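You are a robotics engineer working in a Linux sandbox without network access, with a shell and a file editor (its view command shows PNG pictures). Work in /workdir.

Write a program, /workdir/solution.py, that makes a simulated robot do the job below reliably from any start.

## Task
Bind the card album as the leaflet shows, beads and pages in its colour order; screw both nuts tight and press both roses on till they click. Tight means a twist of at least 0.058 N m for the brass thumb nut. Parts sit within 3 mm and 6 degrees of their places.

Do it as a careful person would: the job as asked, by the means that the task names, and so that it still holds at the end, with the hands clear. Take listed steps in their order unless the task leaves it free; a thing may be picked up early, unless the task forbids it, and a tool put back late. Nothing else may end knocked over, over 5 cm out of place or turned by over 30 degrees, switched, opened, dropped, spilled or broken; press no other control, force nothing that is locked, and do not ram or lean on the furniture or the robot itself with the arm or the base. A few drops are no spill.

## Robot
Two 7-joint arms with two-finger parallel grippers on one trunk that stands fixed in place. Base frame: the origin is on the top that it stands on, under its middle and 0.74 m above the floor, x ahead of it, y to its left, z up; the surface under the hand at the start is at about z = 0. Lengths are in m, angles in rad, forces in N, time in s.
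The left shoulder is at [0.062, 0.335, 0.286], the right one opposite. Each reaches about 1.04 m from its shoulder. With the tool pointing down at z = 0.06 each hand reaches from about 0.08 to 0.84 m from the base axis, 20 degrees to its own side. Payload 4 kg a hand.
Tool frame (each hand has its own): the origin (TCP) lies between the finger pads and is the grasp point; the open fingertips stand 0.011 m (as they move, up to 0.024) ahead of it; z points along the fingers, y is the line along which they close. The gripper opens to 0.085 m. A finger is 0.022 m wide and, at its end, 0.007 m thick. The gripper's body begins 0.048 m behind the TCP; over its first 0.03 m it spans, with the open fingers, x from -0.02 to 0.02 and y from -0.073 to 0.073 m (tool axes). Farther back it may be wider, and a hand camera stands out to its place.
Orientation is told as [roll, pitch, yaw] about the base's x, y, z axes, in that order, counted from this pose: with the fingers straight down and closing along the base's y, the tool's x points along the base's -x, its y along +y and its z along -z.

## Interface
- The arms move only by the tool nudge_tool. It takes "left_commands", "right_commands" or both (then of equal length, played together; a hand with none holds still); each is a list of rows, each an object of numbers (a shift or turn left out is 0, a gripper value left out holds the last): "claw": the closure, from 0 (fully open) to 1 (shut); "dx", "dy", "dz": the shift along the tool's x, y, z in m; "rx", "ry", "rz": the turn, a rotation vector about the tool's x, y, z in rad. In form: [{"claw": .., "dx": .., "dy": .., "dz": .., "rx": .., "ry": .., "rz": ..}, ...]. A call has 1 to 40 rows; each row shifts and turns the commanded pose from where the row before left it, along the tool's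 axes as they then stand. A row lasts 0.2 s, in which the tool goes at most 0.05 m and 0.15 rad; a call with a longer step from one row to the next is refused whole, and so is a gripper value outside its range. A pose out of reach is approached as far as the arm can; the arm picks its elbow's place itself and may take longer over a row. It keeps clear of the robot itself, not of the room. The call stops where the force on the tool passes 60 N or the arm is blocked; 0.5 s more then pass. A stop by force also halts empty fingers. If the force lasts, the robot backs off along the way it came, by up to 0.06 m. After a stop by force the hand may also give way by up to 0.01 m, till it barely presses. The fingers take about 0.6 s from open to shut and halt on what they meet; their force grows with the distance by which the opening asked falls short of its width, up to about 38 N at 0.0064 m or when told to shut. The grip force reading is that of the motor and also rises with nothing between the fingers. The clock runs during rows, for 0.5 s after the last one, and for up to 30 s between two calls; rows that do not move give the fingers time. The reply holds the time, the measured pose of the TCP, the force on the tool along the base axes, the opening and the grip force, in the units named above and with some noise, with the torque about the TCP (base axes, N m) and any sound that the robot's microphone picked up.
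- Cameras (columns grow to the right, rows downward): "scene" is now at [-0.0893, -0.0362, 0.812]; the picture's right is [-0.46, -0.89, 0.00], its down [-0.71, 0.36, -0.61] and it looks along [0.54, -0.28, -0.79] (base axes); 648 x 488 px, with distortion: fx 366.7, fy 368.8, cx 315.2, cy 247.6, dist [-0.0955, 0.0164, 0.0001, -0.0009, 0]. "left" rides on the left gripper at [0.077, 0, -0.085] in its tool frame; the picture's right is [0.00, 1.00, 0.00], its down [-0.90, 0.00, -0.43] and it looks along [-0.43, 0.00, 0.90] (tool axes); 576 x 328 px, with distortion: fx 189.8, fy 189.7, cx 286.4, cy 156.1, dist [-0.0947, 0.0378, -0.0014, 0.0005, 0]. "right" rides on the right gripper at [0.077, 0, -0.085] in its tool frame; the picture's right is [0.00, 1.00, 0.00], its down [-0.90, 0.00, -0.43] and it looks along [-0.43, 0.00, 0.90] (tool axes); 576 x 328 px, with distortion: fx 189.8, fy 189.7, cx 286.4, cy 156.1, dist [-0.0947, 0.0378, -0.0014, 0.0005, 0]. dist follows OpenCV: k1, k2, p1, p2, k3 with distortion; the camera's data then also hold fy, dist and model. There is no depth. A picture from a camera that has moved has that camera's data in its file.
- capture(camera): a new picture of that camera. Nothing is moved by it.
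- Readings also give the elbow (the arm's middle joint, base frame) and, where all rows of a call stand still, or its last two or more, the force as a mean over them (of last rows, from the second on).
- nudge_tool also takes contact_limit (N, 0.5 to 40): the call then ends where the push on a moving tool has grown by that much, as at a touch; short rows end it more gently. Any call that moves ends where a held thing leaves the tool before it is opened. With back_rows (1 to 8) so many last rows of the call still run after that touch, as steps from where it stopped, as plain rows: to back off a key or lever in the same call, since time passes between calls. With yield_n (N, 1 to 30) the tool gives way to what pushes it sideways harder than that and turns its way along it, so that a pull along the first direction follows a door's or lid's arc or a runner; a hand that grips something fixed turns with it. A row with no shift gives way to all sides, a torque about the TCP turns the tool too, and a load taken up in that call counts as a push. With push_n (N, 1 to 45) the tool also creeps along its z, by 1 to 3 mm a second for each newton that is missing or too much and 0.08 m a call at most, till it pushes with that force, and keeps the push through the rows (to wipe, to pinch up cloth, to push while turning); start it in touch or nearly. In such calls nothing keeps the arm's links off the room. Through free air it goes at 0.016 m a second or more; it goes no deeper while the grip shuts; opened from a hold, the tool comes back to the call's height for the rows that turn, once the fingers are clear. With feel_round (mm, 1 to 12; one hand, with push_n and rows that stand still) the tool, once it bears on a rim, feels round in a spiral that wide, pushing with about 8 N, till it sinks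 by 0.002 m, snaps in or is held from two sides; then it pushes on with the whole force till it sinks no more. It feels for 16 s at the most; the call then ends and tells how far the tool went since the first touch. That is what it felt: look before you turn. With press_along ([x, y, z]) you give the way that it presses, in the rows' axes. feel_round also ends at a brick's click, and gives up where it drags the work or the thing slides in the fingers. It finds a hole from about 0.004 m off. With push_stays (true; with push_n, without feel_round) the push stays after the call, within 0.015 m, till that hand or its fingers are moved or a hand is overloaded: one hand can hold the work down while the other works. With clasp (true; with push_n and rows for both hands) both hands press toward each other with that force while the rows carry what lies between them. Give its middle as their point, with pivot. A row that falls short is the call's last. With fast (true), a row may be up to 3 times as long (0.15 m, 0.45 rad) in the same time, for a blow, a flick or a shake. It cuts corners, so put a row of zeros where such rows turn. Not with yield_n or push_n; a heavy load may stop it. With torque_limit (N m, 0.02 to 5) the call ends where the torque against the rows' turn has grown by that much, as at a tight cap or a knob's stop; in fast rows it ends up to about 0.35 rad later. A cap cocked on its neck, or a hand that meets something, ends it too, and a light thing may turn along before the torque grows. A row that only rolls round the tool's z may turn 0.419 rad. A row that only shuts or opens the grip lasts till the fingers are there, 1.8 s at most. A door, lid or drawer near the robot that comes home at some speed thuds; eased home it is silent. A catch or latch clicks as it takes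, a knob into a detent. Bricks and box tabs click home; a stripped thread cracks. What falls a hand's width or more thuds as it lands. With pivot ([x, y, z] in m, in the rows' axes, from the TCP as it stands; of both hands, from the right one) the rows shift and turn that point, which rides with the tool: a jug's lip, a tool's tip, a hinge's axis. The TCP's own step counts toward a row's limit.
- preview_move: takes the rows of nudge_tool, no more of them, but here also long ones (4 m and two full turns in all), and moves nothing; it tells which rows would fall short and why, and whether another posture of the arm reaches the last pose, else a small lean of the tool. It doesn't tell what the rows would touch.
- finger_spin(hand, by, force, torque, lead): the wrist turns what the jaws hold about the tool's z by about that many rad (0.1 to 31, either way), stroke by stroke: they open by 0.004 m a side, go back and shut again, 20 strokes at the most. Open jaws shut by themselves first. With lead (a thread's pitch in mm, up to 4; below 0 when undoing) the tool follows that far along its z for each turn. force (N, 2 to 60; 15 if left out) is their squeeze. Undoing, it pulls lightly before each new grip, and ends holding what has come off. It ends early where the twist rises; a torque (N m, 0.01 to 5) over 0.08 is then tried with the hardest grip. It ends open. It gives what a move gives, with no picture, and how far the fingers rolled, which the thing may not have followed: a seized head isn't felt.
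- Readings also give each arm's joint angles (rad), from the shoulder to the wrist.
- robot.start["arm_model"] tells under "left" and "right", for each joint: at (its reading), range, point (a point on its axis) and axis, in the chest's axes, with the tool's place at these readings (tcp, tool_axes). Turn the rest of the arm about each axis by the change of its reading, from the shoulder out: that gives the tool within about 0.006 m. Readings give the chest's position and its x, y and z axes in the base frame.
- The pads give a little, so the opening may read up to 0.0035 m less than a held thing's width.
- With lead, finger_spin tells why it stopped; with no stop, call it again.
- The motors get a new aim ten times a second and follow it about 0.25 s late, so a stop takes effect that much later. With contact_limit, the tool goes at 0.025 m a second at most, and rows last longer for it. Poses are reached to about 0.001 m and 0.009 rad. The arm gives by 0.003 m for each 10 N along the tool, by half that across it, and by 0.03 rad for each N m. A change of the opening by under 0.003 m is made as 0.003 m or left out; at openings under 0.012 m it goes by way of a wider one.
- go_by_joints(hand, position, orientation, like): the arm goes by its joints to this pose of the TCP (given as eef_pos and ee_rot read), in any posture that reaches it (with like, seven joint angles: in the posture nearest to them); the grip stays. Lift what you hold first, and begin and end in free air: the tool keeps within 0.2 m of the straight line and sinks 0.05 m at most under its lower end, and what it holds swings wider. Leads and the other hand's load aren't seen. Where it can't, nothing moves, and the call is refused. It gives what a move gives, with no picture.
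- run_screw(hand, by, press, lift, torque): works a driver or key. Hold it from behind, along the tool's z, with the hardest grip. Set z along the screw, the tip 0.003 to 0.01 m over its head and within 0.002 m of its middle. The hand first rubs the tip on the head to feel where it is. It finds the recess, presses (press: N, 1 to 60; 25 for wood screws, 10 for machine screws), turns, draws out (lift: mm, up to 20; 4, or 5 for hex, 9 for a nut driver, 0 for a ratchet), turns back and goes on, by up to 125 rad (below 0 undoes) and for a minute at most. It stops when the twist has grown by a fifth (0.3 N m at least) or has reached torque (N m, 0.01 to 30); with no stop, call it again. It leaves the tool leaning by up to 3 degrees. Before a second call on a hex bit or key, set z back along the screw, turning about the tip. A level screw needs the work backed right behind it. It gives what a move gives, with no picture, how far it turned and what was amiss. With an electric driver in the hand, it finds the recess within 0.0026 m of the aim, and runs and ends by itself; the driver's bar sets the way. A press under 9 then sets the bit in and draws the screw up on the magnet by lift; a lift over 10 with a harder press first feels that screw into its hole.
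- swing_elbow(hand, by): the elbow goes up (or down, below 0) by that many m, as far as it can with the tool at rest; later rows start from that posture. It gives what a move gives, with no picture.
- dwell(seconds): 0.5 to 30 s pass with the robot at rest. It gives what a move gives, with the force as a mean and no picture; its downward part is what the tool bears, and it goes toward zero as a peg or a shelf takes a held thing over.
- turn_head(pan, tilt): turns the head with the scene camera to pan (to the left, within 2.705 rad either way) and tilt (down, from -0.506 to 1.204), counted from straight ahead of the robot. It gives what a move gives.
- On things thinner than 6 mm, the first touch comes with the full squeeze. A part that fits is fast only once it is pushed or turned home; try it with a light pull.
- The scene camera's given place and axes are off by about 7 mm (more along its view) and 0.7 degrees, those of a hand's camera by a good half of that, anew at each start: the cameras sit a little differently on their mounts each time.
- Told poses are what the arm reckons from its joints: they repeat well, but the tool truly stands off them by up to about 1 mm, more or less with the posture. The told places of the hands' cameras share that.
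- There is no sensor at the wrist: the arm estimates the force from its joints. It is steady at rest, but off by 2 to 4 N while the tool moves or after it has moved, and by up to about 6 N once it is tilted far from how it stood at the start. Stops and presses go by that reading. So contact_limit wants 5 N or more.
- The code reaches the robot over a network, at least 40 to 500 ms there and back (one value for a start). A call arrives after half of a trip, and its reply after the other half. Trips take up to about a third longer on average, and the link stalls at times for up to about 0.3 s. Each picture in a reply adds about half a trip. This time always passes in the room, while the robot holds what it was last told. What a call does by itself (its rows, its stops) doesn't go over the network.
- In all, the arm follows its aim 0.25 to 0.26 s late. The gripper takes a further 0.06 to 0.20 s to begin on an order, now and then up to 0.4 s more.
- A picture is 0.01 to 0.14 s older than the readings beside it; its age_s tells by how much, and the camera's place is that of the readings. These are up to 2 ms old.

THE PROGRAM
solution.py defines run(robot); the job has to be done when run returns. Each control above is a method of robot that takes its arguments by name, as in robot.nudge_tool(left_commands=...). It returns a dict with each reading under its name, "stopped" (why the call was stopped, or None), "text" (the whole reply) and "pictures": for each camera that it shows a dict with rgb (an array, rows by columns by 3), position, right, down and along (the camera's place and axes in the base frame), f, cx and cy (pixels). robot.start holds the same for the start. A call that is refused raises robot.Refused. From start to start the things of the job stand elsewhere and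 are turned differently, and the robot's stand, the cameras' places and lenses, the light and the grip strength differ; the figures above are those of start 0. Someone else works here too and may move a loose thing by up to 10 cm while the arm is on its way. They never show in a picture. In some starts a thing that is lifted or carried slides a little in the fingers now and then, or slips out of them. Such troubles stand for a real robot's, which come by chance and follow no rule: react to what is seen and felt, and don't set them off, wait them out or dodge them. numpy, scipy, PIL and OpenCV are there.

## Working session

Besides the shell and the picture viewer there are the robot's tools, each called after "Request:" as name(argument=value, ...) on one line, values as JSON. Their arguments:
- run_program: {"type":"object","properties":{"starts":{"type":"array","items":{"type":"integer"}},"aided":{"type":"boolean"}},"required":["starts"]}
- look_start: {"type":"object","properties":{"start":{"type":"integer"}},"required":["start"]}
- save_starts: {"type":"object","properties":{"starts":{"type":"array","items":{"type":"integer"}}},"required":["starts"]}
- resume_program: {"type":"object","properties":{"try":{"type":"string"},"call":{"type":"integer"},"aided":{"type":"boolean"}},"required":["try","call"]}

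Start 0 reads:
t: 0.0
left_eef_pos: [0.542, 0.0436, 0.2896]
left_ee_rot: [0.0, 0.0, 0.0]
left_wrist_force: [0.0, 0.0, 0.0]
left_wrist_torque: [0.0, 0.0, 0.0]
left_gripper_width: 0.0853
left_gripper_force: 0.0
left_joint angles: [0.358, 0.66, -0.379, 1.018, 0.23, 1.501, 2.463]
left_elbow: [0.302, 0.246, 0.6199]
right_eef_pos: [0.4513, -0.3034, 0.333]
right_ee_rot: [0.003, -0.002, -0.002]
right_wrist_force: [0.0, 0.0, 0.0]
right_wrist_torque: [0.0, 0.0, 0.0]
right_gripper_width: 0.0853
right_gripper_force: 0.1
right_joint angles: [-0.817, 0.586, -1.497, 1.525, 0.583, 1.566, 2.471]
right_elbow: [0.2071, -0.5029, 0.64]
chest position: [-0.0001, -0.0002, 0.2861]
chest axes: [[1.0, -0.0004, 0.0], [0.0004, 1.0, 0.0], [0.0, 0.0, 1.0]]
head pan, tilt: [-0.473, 0.918]
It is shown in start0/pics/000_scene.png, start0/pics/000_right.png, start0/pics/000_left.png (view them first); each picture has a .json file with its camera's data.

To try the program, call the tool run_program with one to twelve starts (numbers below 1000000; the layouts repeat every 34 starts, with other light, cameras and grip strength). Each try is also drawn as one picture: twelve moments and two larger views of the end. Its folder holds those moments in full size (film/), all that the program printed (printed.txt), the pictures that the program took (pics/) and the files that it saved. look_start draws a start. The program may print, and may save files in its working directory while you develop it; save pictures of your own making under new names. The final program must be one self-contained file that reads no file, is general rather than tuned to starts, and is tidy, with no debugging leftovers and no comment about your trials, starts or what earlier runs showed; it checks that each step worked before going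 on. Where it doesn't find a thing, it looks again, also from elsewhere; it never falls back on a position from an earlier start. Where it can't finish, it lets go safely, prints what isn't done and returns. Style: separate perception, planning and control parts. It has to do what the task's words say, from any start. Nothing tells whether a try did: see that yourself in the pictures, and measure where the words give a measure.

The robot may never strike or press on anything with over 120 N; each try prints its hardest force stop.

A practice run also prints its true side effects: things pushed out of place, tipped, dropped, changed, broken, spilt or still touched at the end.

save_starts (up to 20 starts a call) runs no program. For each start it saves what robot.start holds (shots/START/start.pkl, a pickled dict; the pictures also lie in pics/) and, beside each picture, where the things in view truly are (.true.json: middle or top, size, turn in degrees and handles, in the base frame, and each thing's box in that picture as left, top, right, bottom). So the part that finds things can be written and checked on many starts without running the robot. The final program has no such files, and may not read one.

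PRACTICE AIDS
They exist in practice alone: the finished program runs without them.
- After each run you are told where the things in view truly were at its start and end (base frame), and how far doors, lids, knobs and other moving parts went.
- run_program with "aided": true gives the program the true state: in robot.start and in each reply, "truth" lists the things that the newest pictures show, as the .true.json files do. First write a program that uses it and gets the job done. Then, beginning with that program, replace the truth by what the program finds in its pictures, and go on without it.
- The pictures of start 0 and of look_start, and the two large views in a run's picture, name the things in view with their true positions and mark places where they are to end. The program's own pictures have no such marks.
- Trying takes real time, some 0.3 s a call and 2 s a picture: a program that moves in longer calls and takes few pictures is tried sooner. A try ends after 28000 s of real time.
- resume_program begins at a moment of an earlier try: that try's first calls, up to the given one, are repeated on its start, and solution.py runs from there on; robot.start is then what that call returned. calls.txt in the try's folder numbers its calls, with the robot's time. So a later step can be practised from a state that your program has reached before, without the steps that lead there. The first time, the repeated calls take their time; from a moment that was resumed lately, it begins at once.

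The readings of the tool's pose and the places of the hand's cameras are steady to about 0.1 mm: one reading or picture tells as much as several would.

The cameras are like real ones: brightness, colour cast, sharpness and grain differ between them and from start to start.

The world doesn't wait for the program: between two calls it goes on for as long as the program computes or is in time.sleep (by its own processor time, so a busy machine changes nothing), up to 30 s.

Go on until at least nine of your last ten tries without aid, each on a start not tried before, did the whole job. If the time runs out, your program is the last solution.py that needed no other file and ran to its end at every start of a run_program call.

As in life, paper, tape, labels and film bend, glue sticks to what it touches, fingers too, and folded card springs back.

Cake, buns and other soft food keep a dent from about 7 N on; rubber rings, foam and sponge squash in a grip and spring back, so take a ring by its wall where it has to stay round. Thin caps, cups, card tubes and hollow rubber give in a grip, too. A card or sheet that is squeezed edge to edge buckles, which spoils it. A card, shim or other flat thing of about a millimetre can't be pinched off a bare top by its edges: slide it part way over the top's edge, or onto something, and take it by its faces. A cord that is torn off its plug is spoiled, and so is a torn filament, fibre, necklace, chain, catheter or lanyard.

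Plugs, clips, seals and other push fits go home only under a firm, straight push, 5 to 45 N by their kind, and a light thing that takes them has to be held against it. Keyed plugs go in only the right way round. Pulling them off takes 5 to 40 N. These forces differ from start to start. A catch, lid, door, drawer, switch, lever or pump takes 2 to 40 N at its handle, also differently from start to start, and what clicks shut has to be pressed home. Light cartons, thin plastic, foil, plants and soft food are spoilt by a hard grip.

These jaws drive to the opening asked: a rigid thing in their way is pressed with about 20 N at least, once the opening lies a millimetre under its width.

```bash
cd /workdir; ls -laR . | head -50; cat start0/pics/*.json; nproc; free -g; python3 -c "import numpy, scipy, cv2, PIL; print(numpy.__version__, scipy.__version__, cv2.__version__, PIL.__version__)"
```

```text
.:
total 16
drwxr-xr-x  4 agent agent 4096 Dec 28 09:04 .
drwxr-xr-x 22 root  root  4096 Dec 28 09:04 ..
drwxr-xr-x  2 agent agent 4096 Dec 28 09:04 pics
drwxr-xr-x  3 agent agent 4096 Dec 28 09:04 start0

./pics:
total 8
drwxr-xr-x 2 agent agent 4096 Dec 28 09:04 .
drwxr-xr-x 4 agent agent 4096 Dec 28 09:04 ..

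./start0:
total 12
drwxr-xr-x 3 agent agent 4096 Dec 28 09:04 .
drwxr-xr-x 4 agent agent 4096 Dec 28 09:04 ..
drwxr-xr-x 2 agent agent 4096 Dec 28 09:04 pics

./start0/pics:
total 1044
drwxr-xr-x 2 agent agent   4096 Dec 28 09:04 .
drwxr-xr-x 3 agent agent   4096 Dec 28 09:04 ..
-rw-r--r-- 1 agent agent    273 Jan  1  1970 000_left.json
-rw-r--r-- 1 agent agent 308332 Jan  1  1970 000_left.png
-rw-r--r-- 1 agent agent    273 Jan  1  1970 000_right.json
-rw-r--r-- 1 agent agent 283983 Jan  1  1970 000_right.png
-rw-r--r-- 1 agent agent    277 Jan  1  1970 000_scene.json
-rw-r--r-- 1 agent agent 447178 Jan  1  1970 000_scene.png
{"position": [0.4651, 0.044, 0.3745], "right": [-0.0006, 1.0, 0.0002], "down": [0.9024, 0.0004, 0.4308], "along": [0.4308, 0.0004, -0.9024], "f": 189.8, "cx": 286.4, "cy": 156.1, "fy": 189.7, "dist": [-0.0947, 0.0378, -0.0014, 0.0005, 0], "model": "radial", "age_s": 0.033}{"position": [0.3745, -0.3033, 0.4177], "right": [0.0022, 1.0, 0.0028], "down": [0.902, -0.0032, 0.4317], "along": [0.4317, 0.0016, -0.902], "f": 189.8, "cx": 286.4, "cy": 156.1, "fy": 189.7, "dist": [-0.0947, 0.0378, -0.0014, 0.0005, 0], "model": "radial", "age_s": 0.029}{"position": [-0.0893, -0.0362, 0.812], "right": [-0.4563, -0.8898, 0.0], "down": [-0.7072, 0.3627, -0.6069], "along": [0.54, -0.2769, -0.7948], "f": 366.7, "cx": 315.2, "cy": 247.6, "fy": 368.8, "dist": [-0.0955, 0.0164, 0.0001, -0.0009, 0], "model": "radial", "age_s": 0.024}2
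               total        used        free      shared  buff/cache   available
Mem:               3           0           3           0           0           3
Swap:              0           0           0
2.3.5 1.16.1 4.12.0 12.3.0
```

View /workdir/start0/pics/000_scene.png

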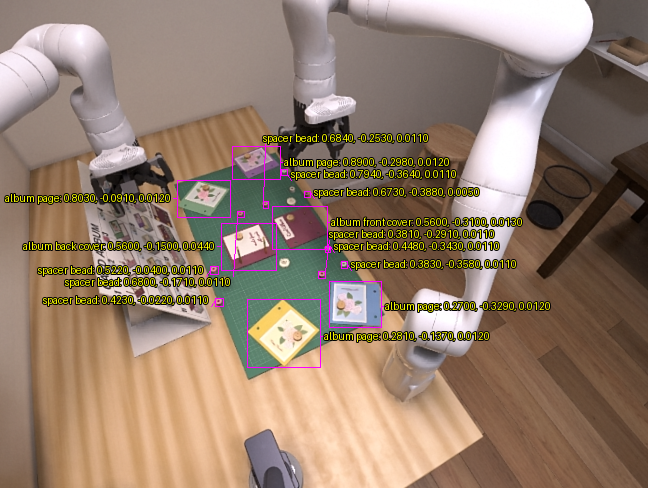

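View /workdir/start0/pics/000_right.png

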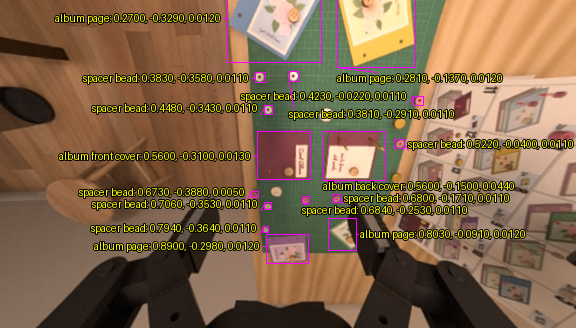

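View /workdir/start0/pics/000_left.png

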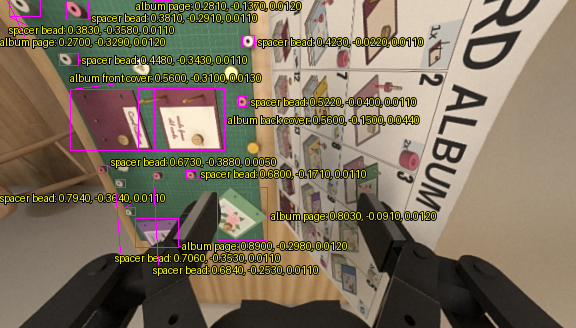

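Request:
save_starts(starts=[0,1,2,3,4,5,6,7,8,9,10,11,12,13,14,15,16,17,18,19])

```text
shots/0: start.pkl, pics/000_scene.true.json, pics/000_right.true.json, pics/000_left.true.json
shots/1: start.pkl, pics/000_scene.true.json, pics/000_right.true.json, pics/000_left.true.json
shots/2: start.pkl, pics/000_scene.true.json, pics/000_right.true.json, pics/000_left.true.json
shots/3: start.pkl, pics/000_scene.true.json, pics/000_right.true.json, pics/000_left.true.json
shots/4: start.pkl, pics/000_scene.true.json, pics/000_right.true.json, pics/000_left.true.json
shots/5: start.pkl, pics/000_scene.true.json, pics/000_right.true.json, pics/000_left.true.json
shots/6: start.pkl, pics/000_scene.true.json, pics/000_right.true.json, pics/000_left.true.json
shots/7: start.pkl, pics/000_scene.true.json, pics/000_right.true.json, pics/000_left.true.json
shots/8: start.pkl, pics/000_scene.true.json, pics/000_right.true.json, pics/000_left.true.json
shots/9: start.pkl, pics/000_scene.true.json, pics/000_right.true.json, pics/000_left.true.json
shots/10: start.pkl, pics/000_scene.true.json, pics/000_right.true.json, pics/000_left.true.json
shots/11: start.pkl, pics/000_scene.true.json, pics/000_right.true.json, pics/000_left.true.json
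shots/12: start.pkl, pics/000_scene.true.json, pics/000_right.true.json, pics/000_left.true.json
shots/13: start.pkl, pics/000_scene.true.json, pics/000_right.true.json, pics/000_left.true.json
shots/14: start.pkl, pics/000_scene.true.json, pics/000_right.true.json, pics/000_left.true.json
shots/15: start.pkl, pics/000_scene.true.json, pics/000_right.true.json, pics/000_left.true.json
shots/16: start.pkl, pics/000_scene.true.json, pics/000_right.true.json, pics/000_left.true.json
shots/17: start.pkl, pics/000_scene.true.json, pics/000_right.true.json, pics/000_left.true.json
shots/18: start.pkl, pics/000_scene.true.json, pics/000_right.true.json, pics/000_left.true.json
shots/19: start.pkl, pics/000_scene.true.json, pics/000_right.true.json, pics/000_left.true.json
```

Request:
look_start(start=1)

```text
t: 0.0
left_eef_pos: [0.457, 0.0475, 0.3689]
left_ee_rot: [-0.002, 0.0, -0.002]
left_wrist_force: [0.0, 0.0, 0.0]
left_wrist_torque: [0.0, 0.0, 0.0]
left_gripper_width: 0.0852
left_gripper_force: 0.1
left_joint angles: [0.527, 0.429, -0.152, 1.117, 0.061, 1.599, 2.48]
left_elbow: [0.2139, 0.2471, 0.6689]
right_eef_pos: [0.5264, -0.4499, 0.2682]
right_ee_rot: [0.0, -0.002, 0.0]
right_wrist_force: [0.0, 0.0, 0.0]
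right_wrist_torque: [0.0, 0.0, 0.0]
right_gripper_width: 0.0852
right_gripper_force: 0.0
right_joint angles: [0.304, 0.546, 0.927, 1.44, -0.438, 1.37, -2.503]
right_elbow: [0.275, -0.2708, 0.6429]
chest position: [0.0001, -0.0, 0.2858]
chest axes: [[1.0, -0.0004, 0.0], [0.0004, 1.0, 0.0], [0.0, 0.0, 1.0]]
head pan, tilt: [-0.517, 0.96]
pictures: runs/002_start1/pics/000_scene.png, runs/002_start1/pics/000_right.png, runs/002_start1/pics/000_left.png
```

```bash
cd /workdir; ls -R shots/0 runs; cat shots/0/pics/000_scene.true.json; echo; python3 -c "
import pickle
d=pickle.load(open('shots/0/start.pkl','rb'))
for k,v in d.items():
    if k=='pictures':
        for c,p in v.items(): print(c,{a:(b if a!='rgb' else b.shape) for a,b in p.items()})
    else: print(k,v)
"
```

```text
runs:
002_start1

runs/002_start1:
pics

runs/002_start1/pics:
000_left.json
000_left.png
000_right.json
000_right.png
000_scene.json
000_scene.png

shots/0:
pics
start.pkl

shots/0/pics:
000_left.json
000_left.png
000_left.true.json
000_right.json
000_right.png
000_right.true.json
000_scene.json
000_scene.png
000_scene.true.json
{"time_s": 0.0, "things": [{"name": "album back cover", "centre": [0.56, -0.15, 0.044], "size": [0.125, 0.12, 0.077], "yaw": 0.0, "tilt": 0, "foot_top_z": [0.006, 0.083], "box": [221, 223, 276, 270]}, {"name": "spacer bead", "centre": [0.522, -0.04, 0.011], "size": [0.017, 0.017, 0.01], "yaw": 46.0, "tilt": 0, "foot_top_z": [0.006, 0.016], "box": [210, 266, 218, 274]}, {"name": "spacer bead", "centre": [0.673, -0.388, 0.005], "size": [0.017, 0.017, 0.01], "yaw": -113.0, "tilt": 0, "foot_top_z": [0.0, 0.01], "box": [304, 191, 310, 197]}, {"name": "album page", "centre": [0.803, -0.091, 0.012], "size": [0.125, 0.12, 0.012], "yaw": -47.0, "tilt": 0, "foot_top_z": [0.006, 0.019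], "box": [177, 180, 230, 217]}, {"name": "spacer bead", "centre": [0.794, -0.364, 0.011], "size": [0.017, 0.017, 0.01], "yaw": -126.0, "tilt": 0, "foot_top_z": [0.006, 0.016], "box": [281, 169, 287, 175]}, {"name": "spacer bead", "centre": [0.383, -0.358, 0.011], "size": [0.017, 0.017, 0.01], "yaw": -155.0, "tilt": 0, "foot_top_z": [0.006, 0.016], "box": [341, 261, 347, 268]}, {"name": "album page", "centre": [0.27, -0.329, 0.012], "size": [0.125, 0.12, 0.012], "yaw": 59.0, "tilt": 0, "foot_top_z": [0.006, 0.019], "box": [329, 281, 381, 327]}, {"name": "spacer bead", "centre": [0.423, -0.022, 0.011], "size": [0.017, 0.017, 0.01], "yaw": 118.0, "tilt": 0, "foot_top_z": [0.006, 0.016], "box": [215, 298, 223, 306]}, {"name": "spacer bead", "centre": [0.68, -0.171, 0.011], "size": [0.017, 0.017, 0.01], "yaw": -171.0, "tilt": 0, "foot_top_z": [0.006, 0.016], "box": [237, 211, 244, 217]}, {"name": "album page", "centre": [0.281, -0.137, 0.012], "size": [0.125, 0.12, 0.012], "yaw": -159.0, "tilt": 0, "foot_top_z": [0.006, 0.019], "box": [247, 299, 320, 367]}, {"name": "spacer bead", "centre": [0.448, -0.343, 0.011], "size": [0.017, 0.017, 0.01], "yaw": -100.0, "tilt": 0, "foot_top_z": [0.006, 0.016], "box": [325, 246, 330, 252]}, {"name": "spacer bead", "centre": [0.706, -0.353, 0.011], "size": [0.017, 0.017, 0.01], "yaw": 132.0, "tilt": 0, "foot_top_z": [0.006, 0.016]}, {"name": "album page", "centre": [0.89, -0.298, 0.012], "size": [0.125, 0.12, 0.012], "yaw": 7.0, "tilt": 0, "foot_top_z": [0.006, 0.019], "box": [232, 146, 280, 179]}, {"name": "spacer bead", "centre": [0.684, -0.253, 0.011], "size": [0.017, 0.017, 0.01], "yaw": 177.0, "tilt": 0, "foot_top_z": [0.006, 0.016], "box": [263, 201, 268, 208]}, {"name": "spacer bead", "centre": [0.381, -0.291, 0.011], "size": [0.017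, 0.017, 0.01], "yaw": -86.0, "tilt": 0, "foot_top_z": [0.006, 0.016], "box": [318, 271, 325, 278]}, {"name": "album front cover", "centre": [0.56, -0.31, 0.013], "size": [0.125, 0.12, 0.014], "yaw": 1.0, "tilt": 0, "foot_top_z": [0.006, 0.02], "box": [272, 206, 327, 249]}]}
stopped None
text t: 0.0
left_eef_pos: [0.542, 0.0436, 0.2896]
left_ee_rot: [0.0, 0.0, 0.0]
left_wrist_force: [0.0, 0.0, 0.0]
left_wrist_torque: [0.0, 0.0, 0.0]
left_gripper_width: 0.0853
left_gripper_force: 0.0
left_joint angles: [0.358, 0.66, -0.379, 1.018, 0.23, 1.501, 2.463]
left_elbow: [0.302, 0.246, 0.6199]
right_eef_pos: [0.4513, -0.3034, 0.333]
right_ee_rot: [0.003, -0.002, -0.002]
right_wrist_force: [0.0, 0.0, 0.0]
right_wrist_torque: [0.0, 0.0, 0.0]
right_gripper_width: 0.0853
right_gripper_force: 0.1
right_joint angles: [-0.817, 0.586, -1.497, 1.525, 0.583, 1.566, 2.471]
right_elbow: [0.2071, -0.5029, 0.64]
chest position: [-0.0001, -0.0002, 0.2861]
chest axes: [[1.0, -0.0004, 0.0], [0.0004, 1.0, 0.0], [0.0, 0.0, 1.0]]
head pan, tilt: [-0.473, 0.918]
t 0.0
left_eef_pos [0.542, 0.0436, 0.2896]
left_ee_rot [0.0, 0.0, 0.0]
left_wrist_force [0.0, 0.0, 0.0]
left_wrist_torque [0.0, 0.0, 0.0]
left_gripper_width 0.0853
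left_gripper_force 0.0
left_joint angles [0.358, 0.66, -0.379, 1.018, 0.23, 1.501, 2.463]
left_elbow [0.302, 0.246, 0.6199]
right_eef_pos [0.4513, -0.3034, 0.333]
right_ee_rot [0.003, -0.002, -0.002]
right_wrist_force [0.0, 0.0, 0.0]
right_wrist_torque [0.0, 0.0, 0.0]
right_gripper_width 0.0853
right_gripper_force 0.1
right_joint angles [-0.817, 0.586, -1.497, 1.525, 0.583, 1.566, 2.471]
right_elbow [0.2071, -0.5029, 0.64]
chest position [-0.0001, -0.0002, 0.2861]
chest axes [[1.0, -0.0004, 0.0], [0.0004, 1.0, 0.0], [0.0, 0.0, 1.0]]
head pan, tilt [-0.473, 0.918]
scene {'position': array([-0.0893, -0.0362,  0.812 ]), 'right': array([-0.4563, -0.8898,  0.    ]), 'down': array([-0.7072,  0.3627, -0.6069]), 'along': array([ 0.54  , -0.2769, -0.7948]), 'f': 366.7, 'cx': 315.2, 'cy': 247.6, 'fy': 368.8, 'dist': array([-0.0955,  0.0164,  0.0001, -0.0009,  0.    ]), 'model': 'radial', 'age_s': 0.024, 'rgb': (488, 648, 3)}
right {'position': array([ 0.3745, -0.3033,  0.4177]), 'right': array([0.0022, 1.    , 0.0028]), 'down': array([ 0.902 , -0.0032,  0.4317]), 'along': array([ 0.4317,  0.0016, -0.902 ]), 'f': 189.8, 'cx': 286.4, 'cy': 156.1, 'fy': 189.7, 'dist': array([-0.0947,  0.0378, -0.0014,  0.0005,  0.    ]), 'model': 'radial', 'age_s': 0.029, 'rgb': (328, 576, 3)}
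left {'position': array([0.4651, 0.044 , 0.3745]), 'right': array([-6.e-04,  1.e+00,  2.e-04]), 'down': array([9.024e-01, 4.000e-04, 4.308e-01]), 'along': array([ 4.308e-01,  4.000e-04, -9.024e-01]), 'f': 189.8, 'cx': 286.4, 'cy': 156.1, 'fy': 189.7, 'dist': array([-0.0947,  0.0378, -0.0014,  0.0005,  0.    ]), 'model': 'radial', 'age_s': 0.033, 'rgb': (328, 576, 3)}
arm_model {'left': {'at': [0.35744, 0.65973, -0.37961, 1.01805, 0.23003, 1.50063, 2.46231], 'range': [[-3.05433, 3.05433], [-2.19911, 2.19911], [-3.05433, 3.05433], [0.03491, 2.53073], [-3.05433, 3.05433], [-2.04204, 2.04204], [-3.05433, 3.05433]], 'point': [[0.06, 0.33, -0.1283], [0.0619, 0.335, 0.0], [0.1849, 0.2959, 0.1663], [0.3019, 0.2459, 0.3339], [0.4599, 0.1104, 0.3209], [0.542, 0.0439, 0.3135], [0.542, 0.0438, 0.146]], 'axis': [[0.0, 0.0, -1.0], [0.3499, 0.9368, 0.0], [0.5742, -0.2144, 0.7901], [0.5992, 0.7677, -0.2271], [0.7763, -0.6265, -0.0697], [0.6281, 0.7781, 0.0005], [0.0006, 0.0001, -1.0]], 'slides': [False, False, False, False, False, False, False], 'tcp': [0.5421, 0.0438, 0.004], 'tool_axes': [[-1.0, -0.0003, -0.0006], [-0.0003, 1.0, 0.0001], [0.0006, 0.0001, -1.0]]}, 'right': {'at': [-0.81594, 0.58608, -1.49697, 1.52542, 0.58329, 1.56486, 2.47121], 'range': [[-3.05433, 3.05433], [-2.19911, 2.19911], [-3.05433, 3.05433], [0.03491, 2.53073], [-3.05433, 3.05433], [-2.04204, 2.04204], [-3.05433, 3.05433]], 'point': [[0.06, -0.33, -0.1283], [0.0561, -0.3337, 0.0], [0.1312, -0.4228, 0.1753], [0.2076, -0.5034, 0.3541], [0.3679, -0.37, 0.357], [0.4509, -0.3043, 0.3567], [0.4511, -0.3037, 0.1892]], 'axis': [[0.0, 0.0, 1.0], [0.7284, 0.6852, 0.0], [-0.3789, 0.4029, -0.8331], [-0.5156, 0.6557, 0.5516], [-0.7849, -0.6197, 0.003], [-0.6197, 0.7849, 0.001], [-0.0017, -0.0026, 1.0]], 'slides': [False, False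, False, False, False, False, False], 'tcp': [0.4513, -0.3033, 0.0472], 'tool_axes': [[-1.0, 0.0021, -0.0017], [0.0021, 1.0, 0.0026], [0.0017, 0.0026, -1.0]]}}
```

View /workdir/runs/002_start1/pics/000_scene.png

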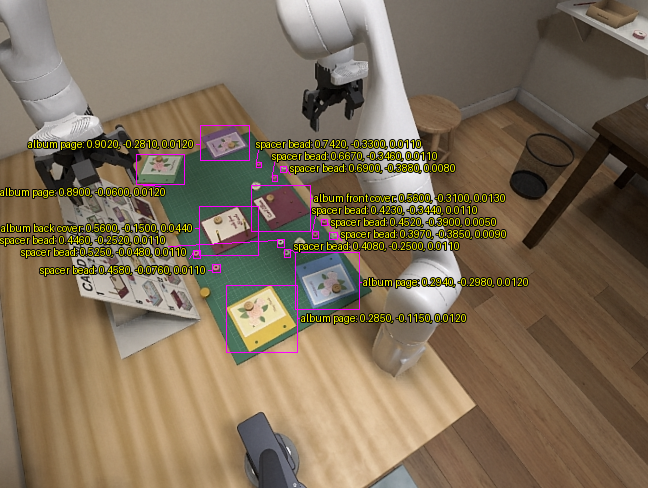

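```bash
cd /workdir; mkdir -p v; python3 -c "
import cv2
for s in (0,1):
  im=cv2.imread(f'shots/{s}/pics/000_scene.png')[110:400,60:420]
  cv2.imwrite(f'v/s{s}.png',cv2.resize(im,None,fx=4,fy=4,interpolation=cv2.INTER_CUBIC))
im=cv2.imread(f'shots/0/pics/000_left.png')
cv2.imwrite(f'v/l0.png',cv2.resize(im,None,fx=3,fy=3,interpolation=cv2.INTER_CUBIC))
"
python3 - <<'E'
import json,glob
for s in range(20):
    th={}
    for c in ('scene','left','right'):
        for t in json.load(open(f'/workdir/shots/{s}/pics/000_{c}.true.json'))['things']:
            th[(t['name'],tuple(t['centre']))]=t
    print(s,len(th))
    for k in sorted(th):
        t=th[k]
        if 'bead' not in k[0]: print('  ',t['name'],t['centre'],t['size'],t['yaw'],t['tilt'], {a:b for a,b in t.items() if a not in ('name','centre','size','yaw','tilt','box','foot_top_z')})
    print('   beads',[ (k[1],th[k]['tilt']) if th[k]['tilt'] else k[1] for k in sorted(th) if 'bead' in k[0]])
E
```

```text
0 16
   album back cover [0.56, -0.15, 0.044] [0.125, 0.12, 0.077] 0.0 0 {}
   album front cover [0.56, -0.31, 0.013] [0.125, 0.12, 0.014] 1.0 0 {}
   album page [0.27, -0.329, 0.012] [0.125, 0.12, 0.012] 59.0 0 {}
   album page [0.281, -0.137, 0.012] [0.125, 0.12, 0.012] -159.0 0 {}
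   album page [0.803, -0.091, 0.012] [0.125, 0.12, 0.012] -47.0 0 {}
   album page [0.89, -0.298, 0.012] [0.125, 0.12, 0.012] 7.0 0 {}
   beads [(0.381, -0.291, 0.011), (0.383, -0.358, 0.011), (0.423, -0.022, 0.011), (0.448, -0.343, 0.011), (0.522, -0.04, 0.011), (0.673, -0.388, 0.005), (0.68, -0.171, 0.011), (0.684, -0.253, 0.011), (0.706, -0.353, 0.011), (0.794, -0.364, 0.011)]
1 16
   album back cover [0.56, -0.15, 0.044] [0.125, 0.12, 0.077] 0.0 0 {}
   album front cover [0.56, -0.31, 0.013] [0.125, 0.12, 0.014] 1.0 0 {}
   album page [0.285, -0.115, 0.012] [0.125, 0.12, 0.012] 1.0 0 {}
   album page [0.294, -0.298, 0.012] [0.125, 0.12, 0.012] 172.0 0 {}
   album page [0.89, -0.06, 0.012] [0.125, 0.12, 0.012] -33.0 0 {}
   album page [0.902, -0.281, 0.012] [0.125, 0.12, 0.012] 179.0 0 {}
   beads [((0.397, -0.385, 0.009), 34), (0.408, -0.25, 0.011), (0.423, -0.344, 0.011), (0.446, -0.252, 0.011), (0.452, -0.39, 0.005), (0.458, -0.076, 0.011), (0.525, -0.048, 0.011), (0.667, -0.346, 0.011), ((0.69, -0.388, 0.008), 24), (0.742, -0.33, 0.011)]
2 16
   album back cover [0.524, -0.153, 0.044] [0.125, 0.12, 0.077] 109.0 0 {}
   album front cover [0.511, -0.327, 0.013] [0.125, 0.12, 0.014] -168.0 0 {}
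   album page [0.272, -0.282, 0.012] [0.125, 0.12, 0.012] -96.0 0 {}
   album page [0.295, -0.121, 0.012] [0.125, 0.12, 0.012] 2.0 0 {}
   album page [0.881, -0.279, 0.012] [0.125, 0.12, 0.012] -144.0 0 {}
   album page [0.886, -0.107, 0.012] [0.125, 0.12, 0.012] -86.0 0 {}
   beads [((0.349, -0.021, 0.009), 37), (0.352, -0.384, 0.011), (0.363, -0.216, 0.011), (0.364, -0.316, 0.011), ((0.446, -0.012, 0.008), 90), (0.606, -0.322, 0.011), (0.673, -0.252, 0.011), (0.707, -0.369, 0.011), (0.743, -0.371, 0.011), (0.746, -0.231, 0.011)]
3 16
   album back cover [0.61, -0.15, 0.044] [0.125, 0.12, 0.077] 0.0 0 {}
   album front cover [0.615, -0.333, 0.013] [0.125, 0.12, 0.014] -163.0 0 {}
   album page [0.261, -0.277, 0.012] [0.125, 0.12, 0.012] 75.0 0 {}
   album page [0.335, -0.115, 0.012] [0.125, 0.12, 0.012] 1.0 0 {}
   album page [0.853, -0.122, 0.012] [0.125, 0.12, 0.012] -85.0 0 {}
   album page [0.879, -0.302, 0.012] [0.125, 0.12, 0.012] 64.0 0 {}
   beads [(0.367, -0.372, 0.011), (0.432, -0.331, 0.011), (0.442, -0.088, 0.011), (0.472, -0.201, 0.011), (0.48, -0.33, 0.011), (0.493, -0.248, 0.011), (0.521, -0.056, 0.011), (0.716, -0.212, 0.011), (0.725, -0.165, 0.011), (0.747, -0.297, 0.011)]
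4 16
   album back cover [0.553, -0.147, 0.044] [0.125, 0.12, 0.077] 1.0 0 {}
   album front cover [0.548, -0.336, 0.013] [0.125, 0.12, 0.014] -99.0 0 {}
   album page [0.278, -0.116, 0.012] [0.125, 0.12, 0.012] 2.0 0 {}
   album page [0.28, -0.276, 0.012] [0.125, 0.12, 0.012] -2.0 0 {}
   album page [0.828, -0.108, 0.012] [0.125, 0.12, 0.012] 3.0 0 {}
   album page [0.892, -0.279, 0.012] [0.125, 0.12, 0.012] 175.0 0 {}
   beads [(0.273, -0.374, 0.011), (0.372, -0.022, 0.011), (0.395, -0.229, 0.011), (0.412, -0.334, 0.011), ((0.454, -0.389, 0.008), 90), (0.464, -0.043, 0.011), (0.672, -0.218, 0.011), (0.688, -0.311, 0.011), ((0.792, -0.379, 0.009), 43), (0.851, -0.016, 0.011)]
5 16
   album back cover [0.56, -0.15, 0.044] [0.125, 0.12, 0.077] 0.0 0 {}
   album front cover [0.56, -0.31, 0.013] [0.125, 0.12, 0.014] 1.0 0 {}
   album page [0.285, -0.115, 0.012] [0.125, 0.12, 0.012] 1.0 0 {}
   album page [0.299, -0.326, 0.012] [0.125, 0.12, 0.012] -34.0 0 {}
   album page [0.835, -0.275, 0.012] [0.125, 0.12, 0.012] -2.0 0 {}
   album page [0.863, -0.101, 0.012] [0.125, 0.12, 0.012] -149.0 0 {}
   beads [(0.4, -0.069, 0.011), ((0.411, -0.385, 0.009), 33), (0.445, -0.107, 0.011), (0.454, -0.223, 0.011), (0.46, -0.281, 0.011), (0.651, -0.197, 0.011), (0.671, -0.313, 0.011), (0.688, -0.271, 0.011), (0.699, -0.23, 0.011), (0.707, -0.166, 0.011)]
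6 16
   album back cover [0.56, -0.15, 0.044] [0.125, 0.12, 0.077] 0.0 0 {}
   album front cover [0.505, -0.326, 0.013] [0.125, 0.12, 0.014] -173.0 0 {}
   album page [0.232, -0.277, 0.012] [0.125, 0.12, 0.012] -37.0 0 {}
   album page [0.287, -0.087, 0.012] [0.125, 0.12, 0.012] 157.0 0 {}
   album page [0.835, -0.241, 0.012] [0.125, 0.12, 0.012] -91.0 0 {}
   album page [0.887, -0.062, 0.012] [0.125, 0.12, 0.012] 117.0 0 {}
   beads [(0.389, -0.247, 0.011), (0.4, -0.318, 0.011), (0.428, -0.204, 0.011), (0.628, -0.345, 0.011), (0.649, -0.096, 0.011), (0.652, -0.193, 0.011), (0.704, -0.011, 0.005), (0.747, -0.252, 0.011), (0.748, -0.291, 0.011), (0.8, -0.375, 0.011)]
7 16
   album back cover [0.556, -0.148, 0.044] [0.125, 0.12, 0.077] -1.0 0 {}
   album front cover [0.554, -0.308, 0.013] [0.125, 0.12, 0.014] 0.0 0 {}
   album page [0.215, -0.318, 0.012] [0.125, 0.12, 0.012] -155.0 0 {}
   album page [0.282, -0.11, 0.012] [0.125, 0.12, 0.012] 0.0 0 {}
   album page [0.83, -0.277, 0.012] [0.125, 0.12, 0.012] -3.0 0 {}
   album page [0.876, -0.07, 0.012] [0.125, 0.12, 0.012] 41.0 0 {}
   beads [(0.359, -0.356, 0.011), (0.451, -0.197, 0.011), ((0.464, -0.389, 0.008), 90), (0.57, -0.058, 0.011), (0.641, -0.366, 0.011), (0.652, -0.261, 0.011), (0.666, -0.217, 0.011), (0.668, -0.031, 0.011), (0.67, -0.331, 0.011), ((0.825, -0.388, 0.008), 27)]
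8 16
   album back cover [0.56, -0.15, 0.044] [0.125, 0.12, 0.077] 0.0 0 {}
   album front cover [0.556, -0.292, 0.013] [0.125, 0.12, 0.014] -97.0 0 {}
   album page [0.198, -0.314, 0.011] [0.125, 0.12, 0.012] -86.0 5 {}
   album page [0.285, -0.115, 0.012] [0.125, 0.12, 0.012] 1.0 0 {}
   album page [0.879, -0.22, 0.012] [0.125, 0.12, 0.012] -136.0 0 {}
   album page [0.9, -0.054, 0.012] [0.125, 0.12, 0.012] -87.0 0 {}
   beads [(0.24, -0.027, 0.011), (0.293, -0.371, 0.011), (0.378, -0.335, 0.011), (0.412, -0.25, 0.011), (0.452, -0.283, 0.011), (0.463, -0.217, 0.011), (0.58, -0.048, 0.011), (0.647, -0.361, 0.011), (0.662, -0.06, 0.011), (0.716, -0.206, 0.011)]
9 16
   album back cover [0.56, -0.15, 0.044] [0.125, 0.12, 0.077] 0.0 0 {}
   album front cover [0.56, -0.31, 0.013] [0.125, 0.12, 0.014] 1.0 0 {}
   album page [0.203, -0.278, 0.012] [0.125, 0.12, 0.012] -110.0 4 {}
   album page [0.285, -0.115, 0.012] [0.125, 0.12, 0.012] 1.0 0 {}
   album page [0.839, -0.091, 0.012] [0.125, 0.12, 0.012] -82.0 0 {}
   album page [0.85, -0.25, 0.012] [0.125, 0.12, 0.012] 103.0 0 {}
   beads [(0.384, -0.334, 0.011), (0.388, -0.21, 0.011), (0.402, -0.079, 0.011), (0.423, -0.338, 0.011), ((0.423, -0.015, 0.009), 31), (0.651, -0.203, 0.011), (0.652, -0.27, 0.011), (0.696, -0.371, 0.011), (0.703, -0.191, 0.011), (0.716, -0.27, 0.011)]
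10 16
   album back cover [0.57, -0.152, 0.044] [0.125, 0.12, 0.077] -1.0 0 {}
   album front cover [0.567, -0.312, 0.013] [0.125, 0.12, 0.014] 0.0 0 {}
   album page [0.267, -0.312, 0.012] [0.125, 0.12, 0.012] 58.0 0 {}
   album page [0.296, -0.112, 0.012] [0.125, 0.12, 0.012] 0.0 0 {}
   album page [0.887, -0.07, 0.012] [0.125, 0.12, 0.012] 137.0 0 {}
   album page [0.888, -0.259, 0.012] [0.125, 0.12, 0.012] -40.0 0 {}
   beads [(0.385, -0.026, 0.011), (0.396, -0.189, 0.011), (0.418, -0.072, 0.011), (0.429, -0.359, 0.011), (0.444, -0.204, 0.011), (0.452, -0.26, 0.011), (0.469, -0.303, 0.011), (0.728, -0.383, 0.011), (0.738, -0.242, 0.011), (0.746, -0.349, 0.011)]
11 16
   album back cover [0.534, -0.17, 0.044] [0.125, 0.12, 0.077] -92.0 0 {}
   album front cover [0.55, -0.315, 0.013] [0.125, 0.12, 0.014] 3.0 0 {}
   album page [0.269, -0.129, 0.012] [0.125, 0.12, 0.012] 3.0 0 {}
   album page [0.291, -0.341, 0.012] [0.125, 0.12, 0.012] -95.0 0 {}
   album page [0.809, -0.085, 0.012] [0.125, 0.12, 0.012] 4.0 0 {}
   album page [0.824, -0.271, 0.012] [0.125, 0.12, 0.012] 0.0 0 {}
   beads [(0.334, -0.224, 0.011), (0.416, -0.347, 0.011), (0.434, -0.288, 0.011), (0.435, -0.386, 0.011), (0.438, -0.135, 0.011), (0.472, -0.075, 0.011), (0.646, -0.287, 0.011), ((0.647, -0.389, 0.008), 26), (0.735, -0.259, 0.011), (0.847, -0.359, 0.011)]
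12 16
   album back cover [0.563, -0.152, 0.044] [0.125, 0.12, 0.077] -1.0 0 {}
   album front cover [0.56, -0.312, 0.013] [0.125, 0.12, 0.014] 0.0 0 {}
   album page [0.286, -0.272, 0.012] [0.125, 0.12, 0.012] -4.0 0 {}
   album page [0.288, -0.112, 0.012] [0.125, 0.12, 0.012] 0.0 0 {}
   album page [0.838, -0.085, 0.012] [0.125, 0.12, 0.012] -166.0 0 {}
   album page [0.896, -0.289, 0.012] [0.125, 0.12, 0.012] -136.0 0 {}
   beads [(0.268, -0.361, 0.011), (0.403, -0.167, 0.011), (0.452, -0.376, 0.011), (0.47, -0.256, 0.011), (0.624, -0.043, 0.011), (0.665, -0.26, 0.011), (0.691, -0.037, 0.011), (0.713, -0.365, 0.011), (0.74, -0.237, 0.011), (0.778, -0.333, 0.011)]
13 16
   album back cover [0.56, -0.15, 0.044] [0.125, 0.12, 0.077] 0.0 0 {}
   album front cover [0.56, -0.31, 0.013] [0.125, 0.12, 0.014] 1.0 0 {}
   album page [0.21, -0.296, 0.012] [0.125, 0.12, 0.012] 41.0 0 {}
   album page [0.285, -0.115, 0.012] [0.125, 0.12, 0.012] 1.0 0 {}
   album page [0.847, -0.252, 0.012] [0.125, 0.12, 0.012] -1.0 0 {}
   album page [0.9, -0.068, 0.012] [0.125, 0.12, 0.012] 97.0 0 {}
   beads [(0.341, -0.218, 0.011), (0.376, -0.233, 0.011), (0.39, -0.16, 0.011), (0.408, -0.276, 0.011), (0.44, -0.16, 0.011), (0.441, -0.026, 0.011), (0.452, -0.279, 0.011), (0.674, -0.05, 0.011), (0.734, -0.359, 0.011), (0.795, -0.376, 0.011)]
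14 16
   album back cover [0.559, -0.15, 0.044] [0.125, 0.12, 0.077] -1.0 0 {}
   album front cover [0.556, -0.309, 0.013] [0.125, 0.12, 0.014] 0.0 0 {}
   album page [0.214, -0.321, 0.012] [0.125, 0.12, 0.012] 142.0 0 {}
   album page [0.285, -0.109, 0.012] [0.125, 0.12, 0.012] 0.0 0 {}
   album page [0.864, -0.293, 0.012] [0.125, 0.12, 0.012] -64.0 0 {}
   album page [0.867, -0.077, 0.012] [0.125, 0.12, 0.012] -4.0 0 {}
   beads [(0.392, -0.356, 0.011), (0.407, -0.251, 0.011), (0.408, -0.022, 0.011), (0.434, -0.33, 0.011), (0.463, -0.207, 0.011), (0.465, -0.265, 0.011), (0.636, -0.059, 0.011), (0.677, -0.305, 0.011), (0.725, -0.328, 0.011), (0.733, -0.285, 0.011)]
15 16
   album back cover [0.56, -0.15, 0.044] [0.125, 0.12, 0.077] 0.0 0 {}
   album front cover [0.56, -0.31, 0.013] [0.125, 0.12, 0.014] 1.0 0 {}
   album page [0.229, -0.295, 0.012] [0.125, 0.12, 0.012] 146.0 0 {}
   album page [0.285, -0.115, 0.012] [0.125, 0.12, 0.012] 1.0 0 {}
   album page [0.835, -0.275, 0.012] [0.125, 0.12, 0.012] -2.0 0 {}
   album page [0.888, -0.081, 0.012] [0.125, 0.12, 0.012] -71.0 0 {}
   beads [(0.339, -0.367, 0.011), (0.378, -0.146, 0.011), (0.42, -0.275, 0.011), (0.427, -0.181, 0.011), (0.469, -0.264, 0.011), (0.661, -0.31, 0.011), (0.704, -0.1, 0.011), (0.716, -0.246, 0.011), (0.749, -0.172, 0.011), (0.792, -0.364, 0.011)]
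16 16
   album back cover [0.563, -0.154, 0.044] [0.125, 0.12, 0.077] -2.0 0 {}
   album front cover [0.558, -0.314, 0.013] [0.125, 0.12, 0.014] -1.0 0 {}
   album page [0.248, -0.32, 0.012] [0.125, 0.12, 0.012] 81.0 0 {}
   album page [0.289, -0.111, 0.012] [0.125, 0.12, 0.012] -1.0 0 {}
   album page [0.834, -0.287, 0.012] [0.125, 0.12, 0.012] -4.0 0 {}
   album page [0.873, -0.116, 0.012] [0.125, 0.12, 0.012] -45.0 0 {}
   beads [((0.356, -0.39, 0.008), 90), ((0.406, -0.392, 0.008), 90), (0.406, -0.336, 0.011), (0.448, -0.235, 0.011), (0.599, -0.057, 0.011), (0.642, -0.036, 0.011), (0.65, -0.21, 0.011), (0.657, -0.174, 0.011), (0.659, -0.28, 0.011), (0.718, -0.292, 0.011)]
17 16
   album back cover [0.56, -0.15, 0.044] [0.125, 0.12, 0.077] 0.0 0 {}
   album front cover [0.56, -0.31, 0.013] [0.125, 0.12, 0.014] 1.0 0 {}
   album page [0.232, -0.279, 0.012] [0.125, 0.12, 0.012] -126.0 0 {}
   album page [0.285, -0.115, 0.012] [0.125, 0.12, 0.012] 1.0 0 {}
   album page [0.826, -0.299, 0.012] [0.125, 0.12, 0.012] 169.0 0 {}
   album page [0.898, -0.077, 0.012] [0.125, 0.12, 0.012] 16.0 0 {}
   beads [(0.363, -0.365, 0.011), (0.368, -0.292, 0.011), (0.382, -0.066, 0.011), (0.44, -0.16, 0.011), (0.617, -0.058, 0.011), (0.648, -0.194, 0.011), (0.658, -0.254, 0.011), (0.677, -0.338, 0.011), (0.711, -0.244, 0.011), (0.737, -0.187, 0.011)]
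18 16
   album back cover [0.56, -0.15, 0.044] [0.125, 0.12, 0.077] 0.0 0 {}
   album front cover [0.527, -0.329, 0.013] [0.125, 0.12, 0.014] 162.0 0 {}
   album page [0.269, -0.257, 0.012] [0.125, 0.12, 0.012] -95.0 0 {}
   album page [0.285, -0.115, 0.012] [0.125, 0.12, 0.012] 1.0 0 {}
   album page [0.835, -0.115, 0.012] [0.125, 0.12, 0.012] 2.0 0 {}
   album page [0.869, -0.297, 0.012] [0.125, 0.12, 0.012] -22.0 0 {}
   beads [(0.296, -0.359, 0.011), (0.361, -0.244, 0.011), ((0.385, -0.009, 0.008), 90), (0.388, -0.205, 0.011), (0.454, -0.225, 0.011), (0.461, -0.178, 0.011), (0.639, -0.314, 0.011), (0.654, -0.224, 0.011), (0.706, -0.035, 0.011), (0.731, -0.343, 0.011)]
19 16
   album back cover [0.56, -0.15, 0.044] [0.125, 0.12, 0.077] 0.0 0 {}
   album front cover [0.559, -0.333, 0.013] [0.125, 0.12, 0.014] 25.0 0 {}
   album page [0.277, -0.296, 0.012] [0.125, 0.12, 0.012] 0.0 0 {}
   album page [0.285, -0.115, 0.012] [0.125, 0.12, 0.012] 1.0 0 {}
   album page [0.835, -0.116, 0.012] [0.125, 0.12, 0.012] 2.0 0 {}
   album page [0.854, -0.281, 0.012] [0.125, 0.12, 0.012] 180.0 0 {}
   beads [(0.373, -0.18, 0.011), (0.409, -0.105, 0.011), (0.414, -0.345, 0.011), (0.432, -0.187, 0.011), (0.532, -0.03, 0.011), (0.684, -0.207, 0.011), (0.7, -0.305, 0.011), (0.761, -0.334, 0.011), (0.84, -0.367, 0.011), (0.891, -0.031, 0.011)]
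```

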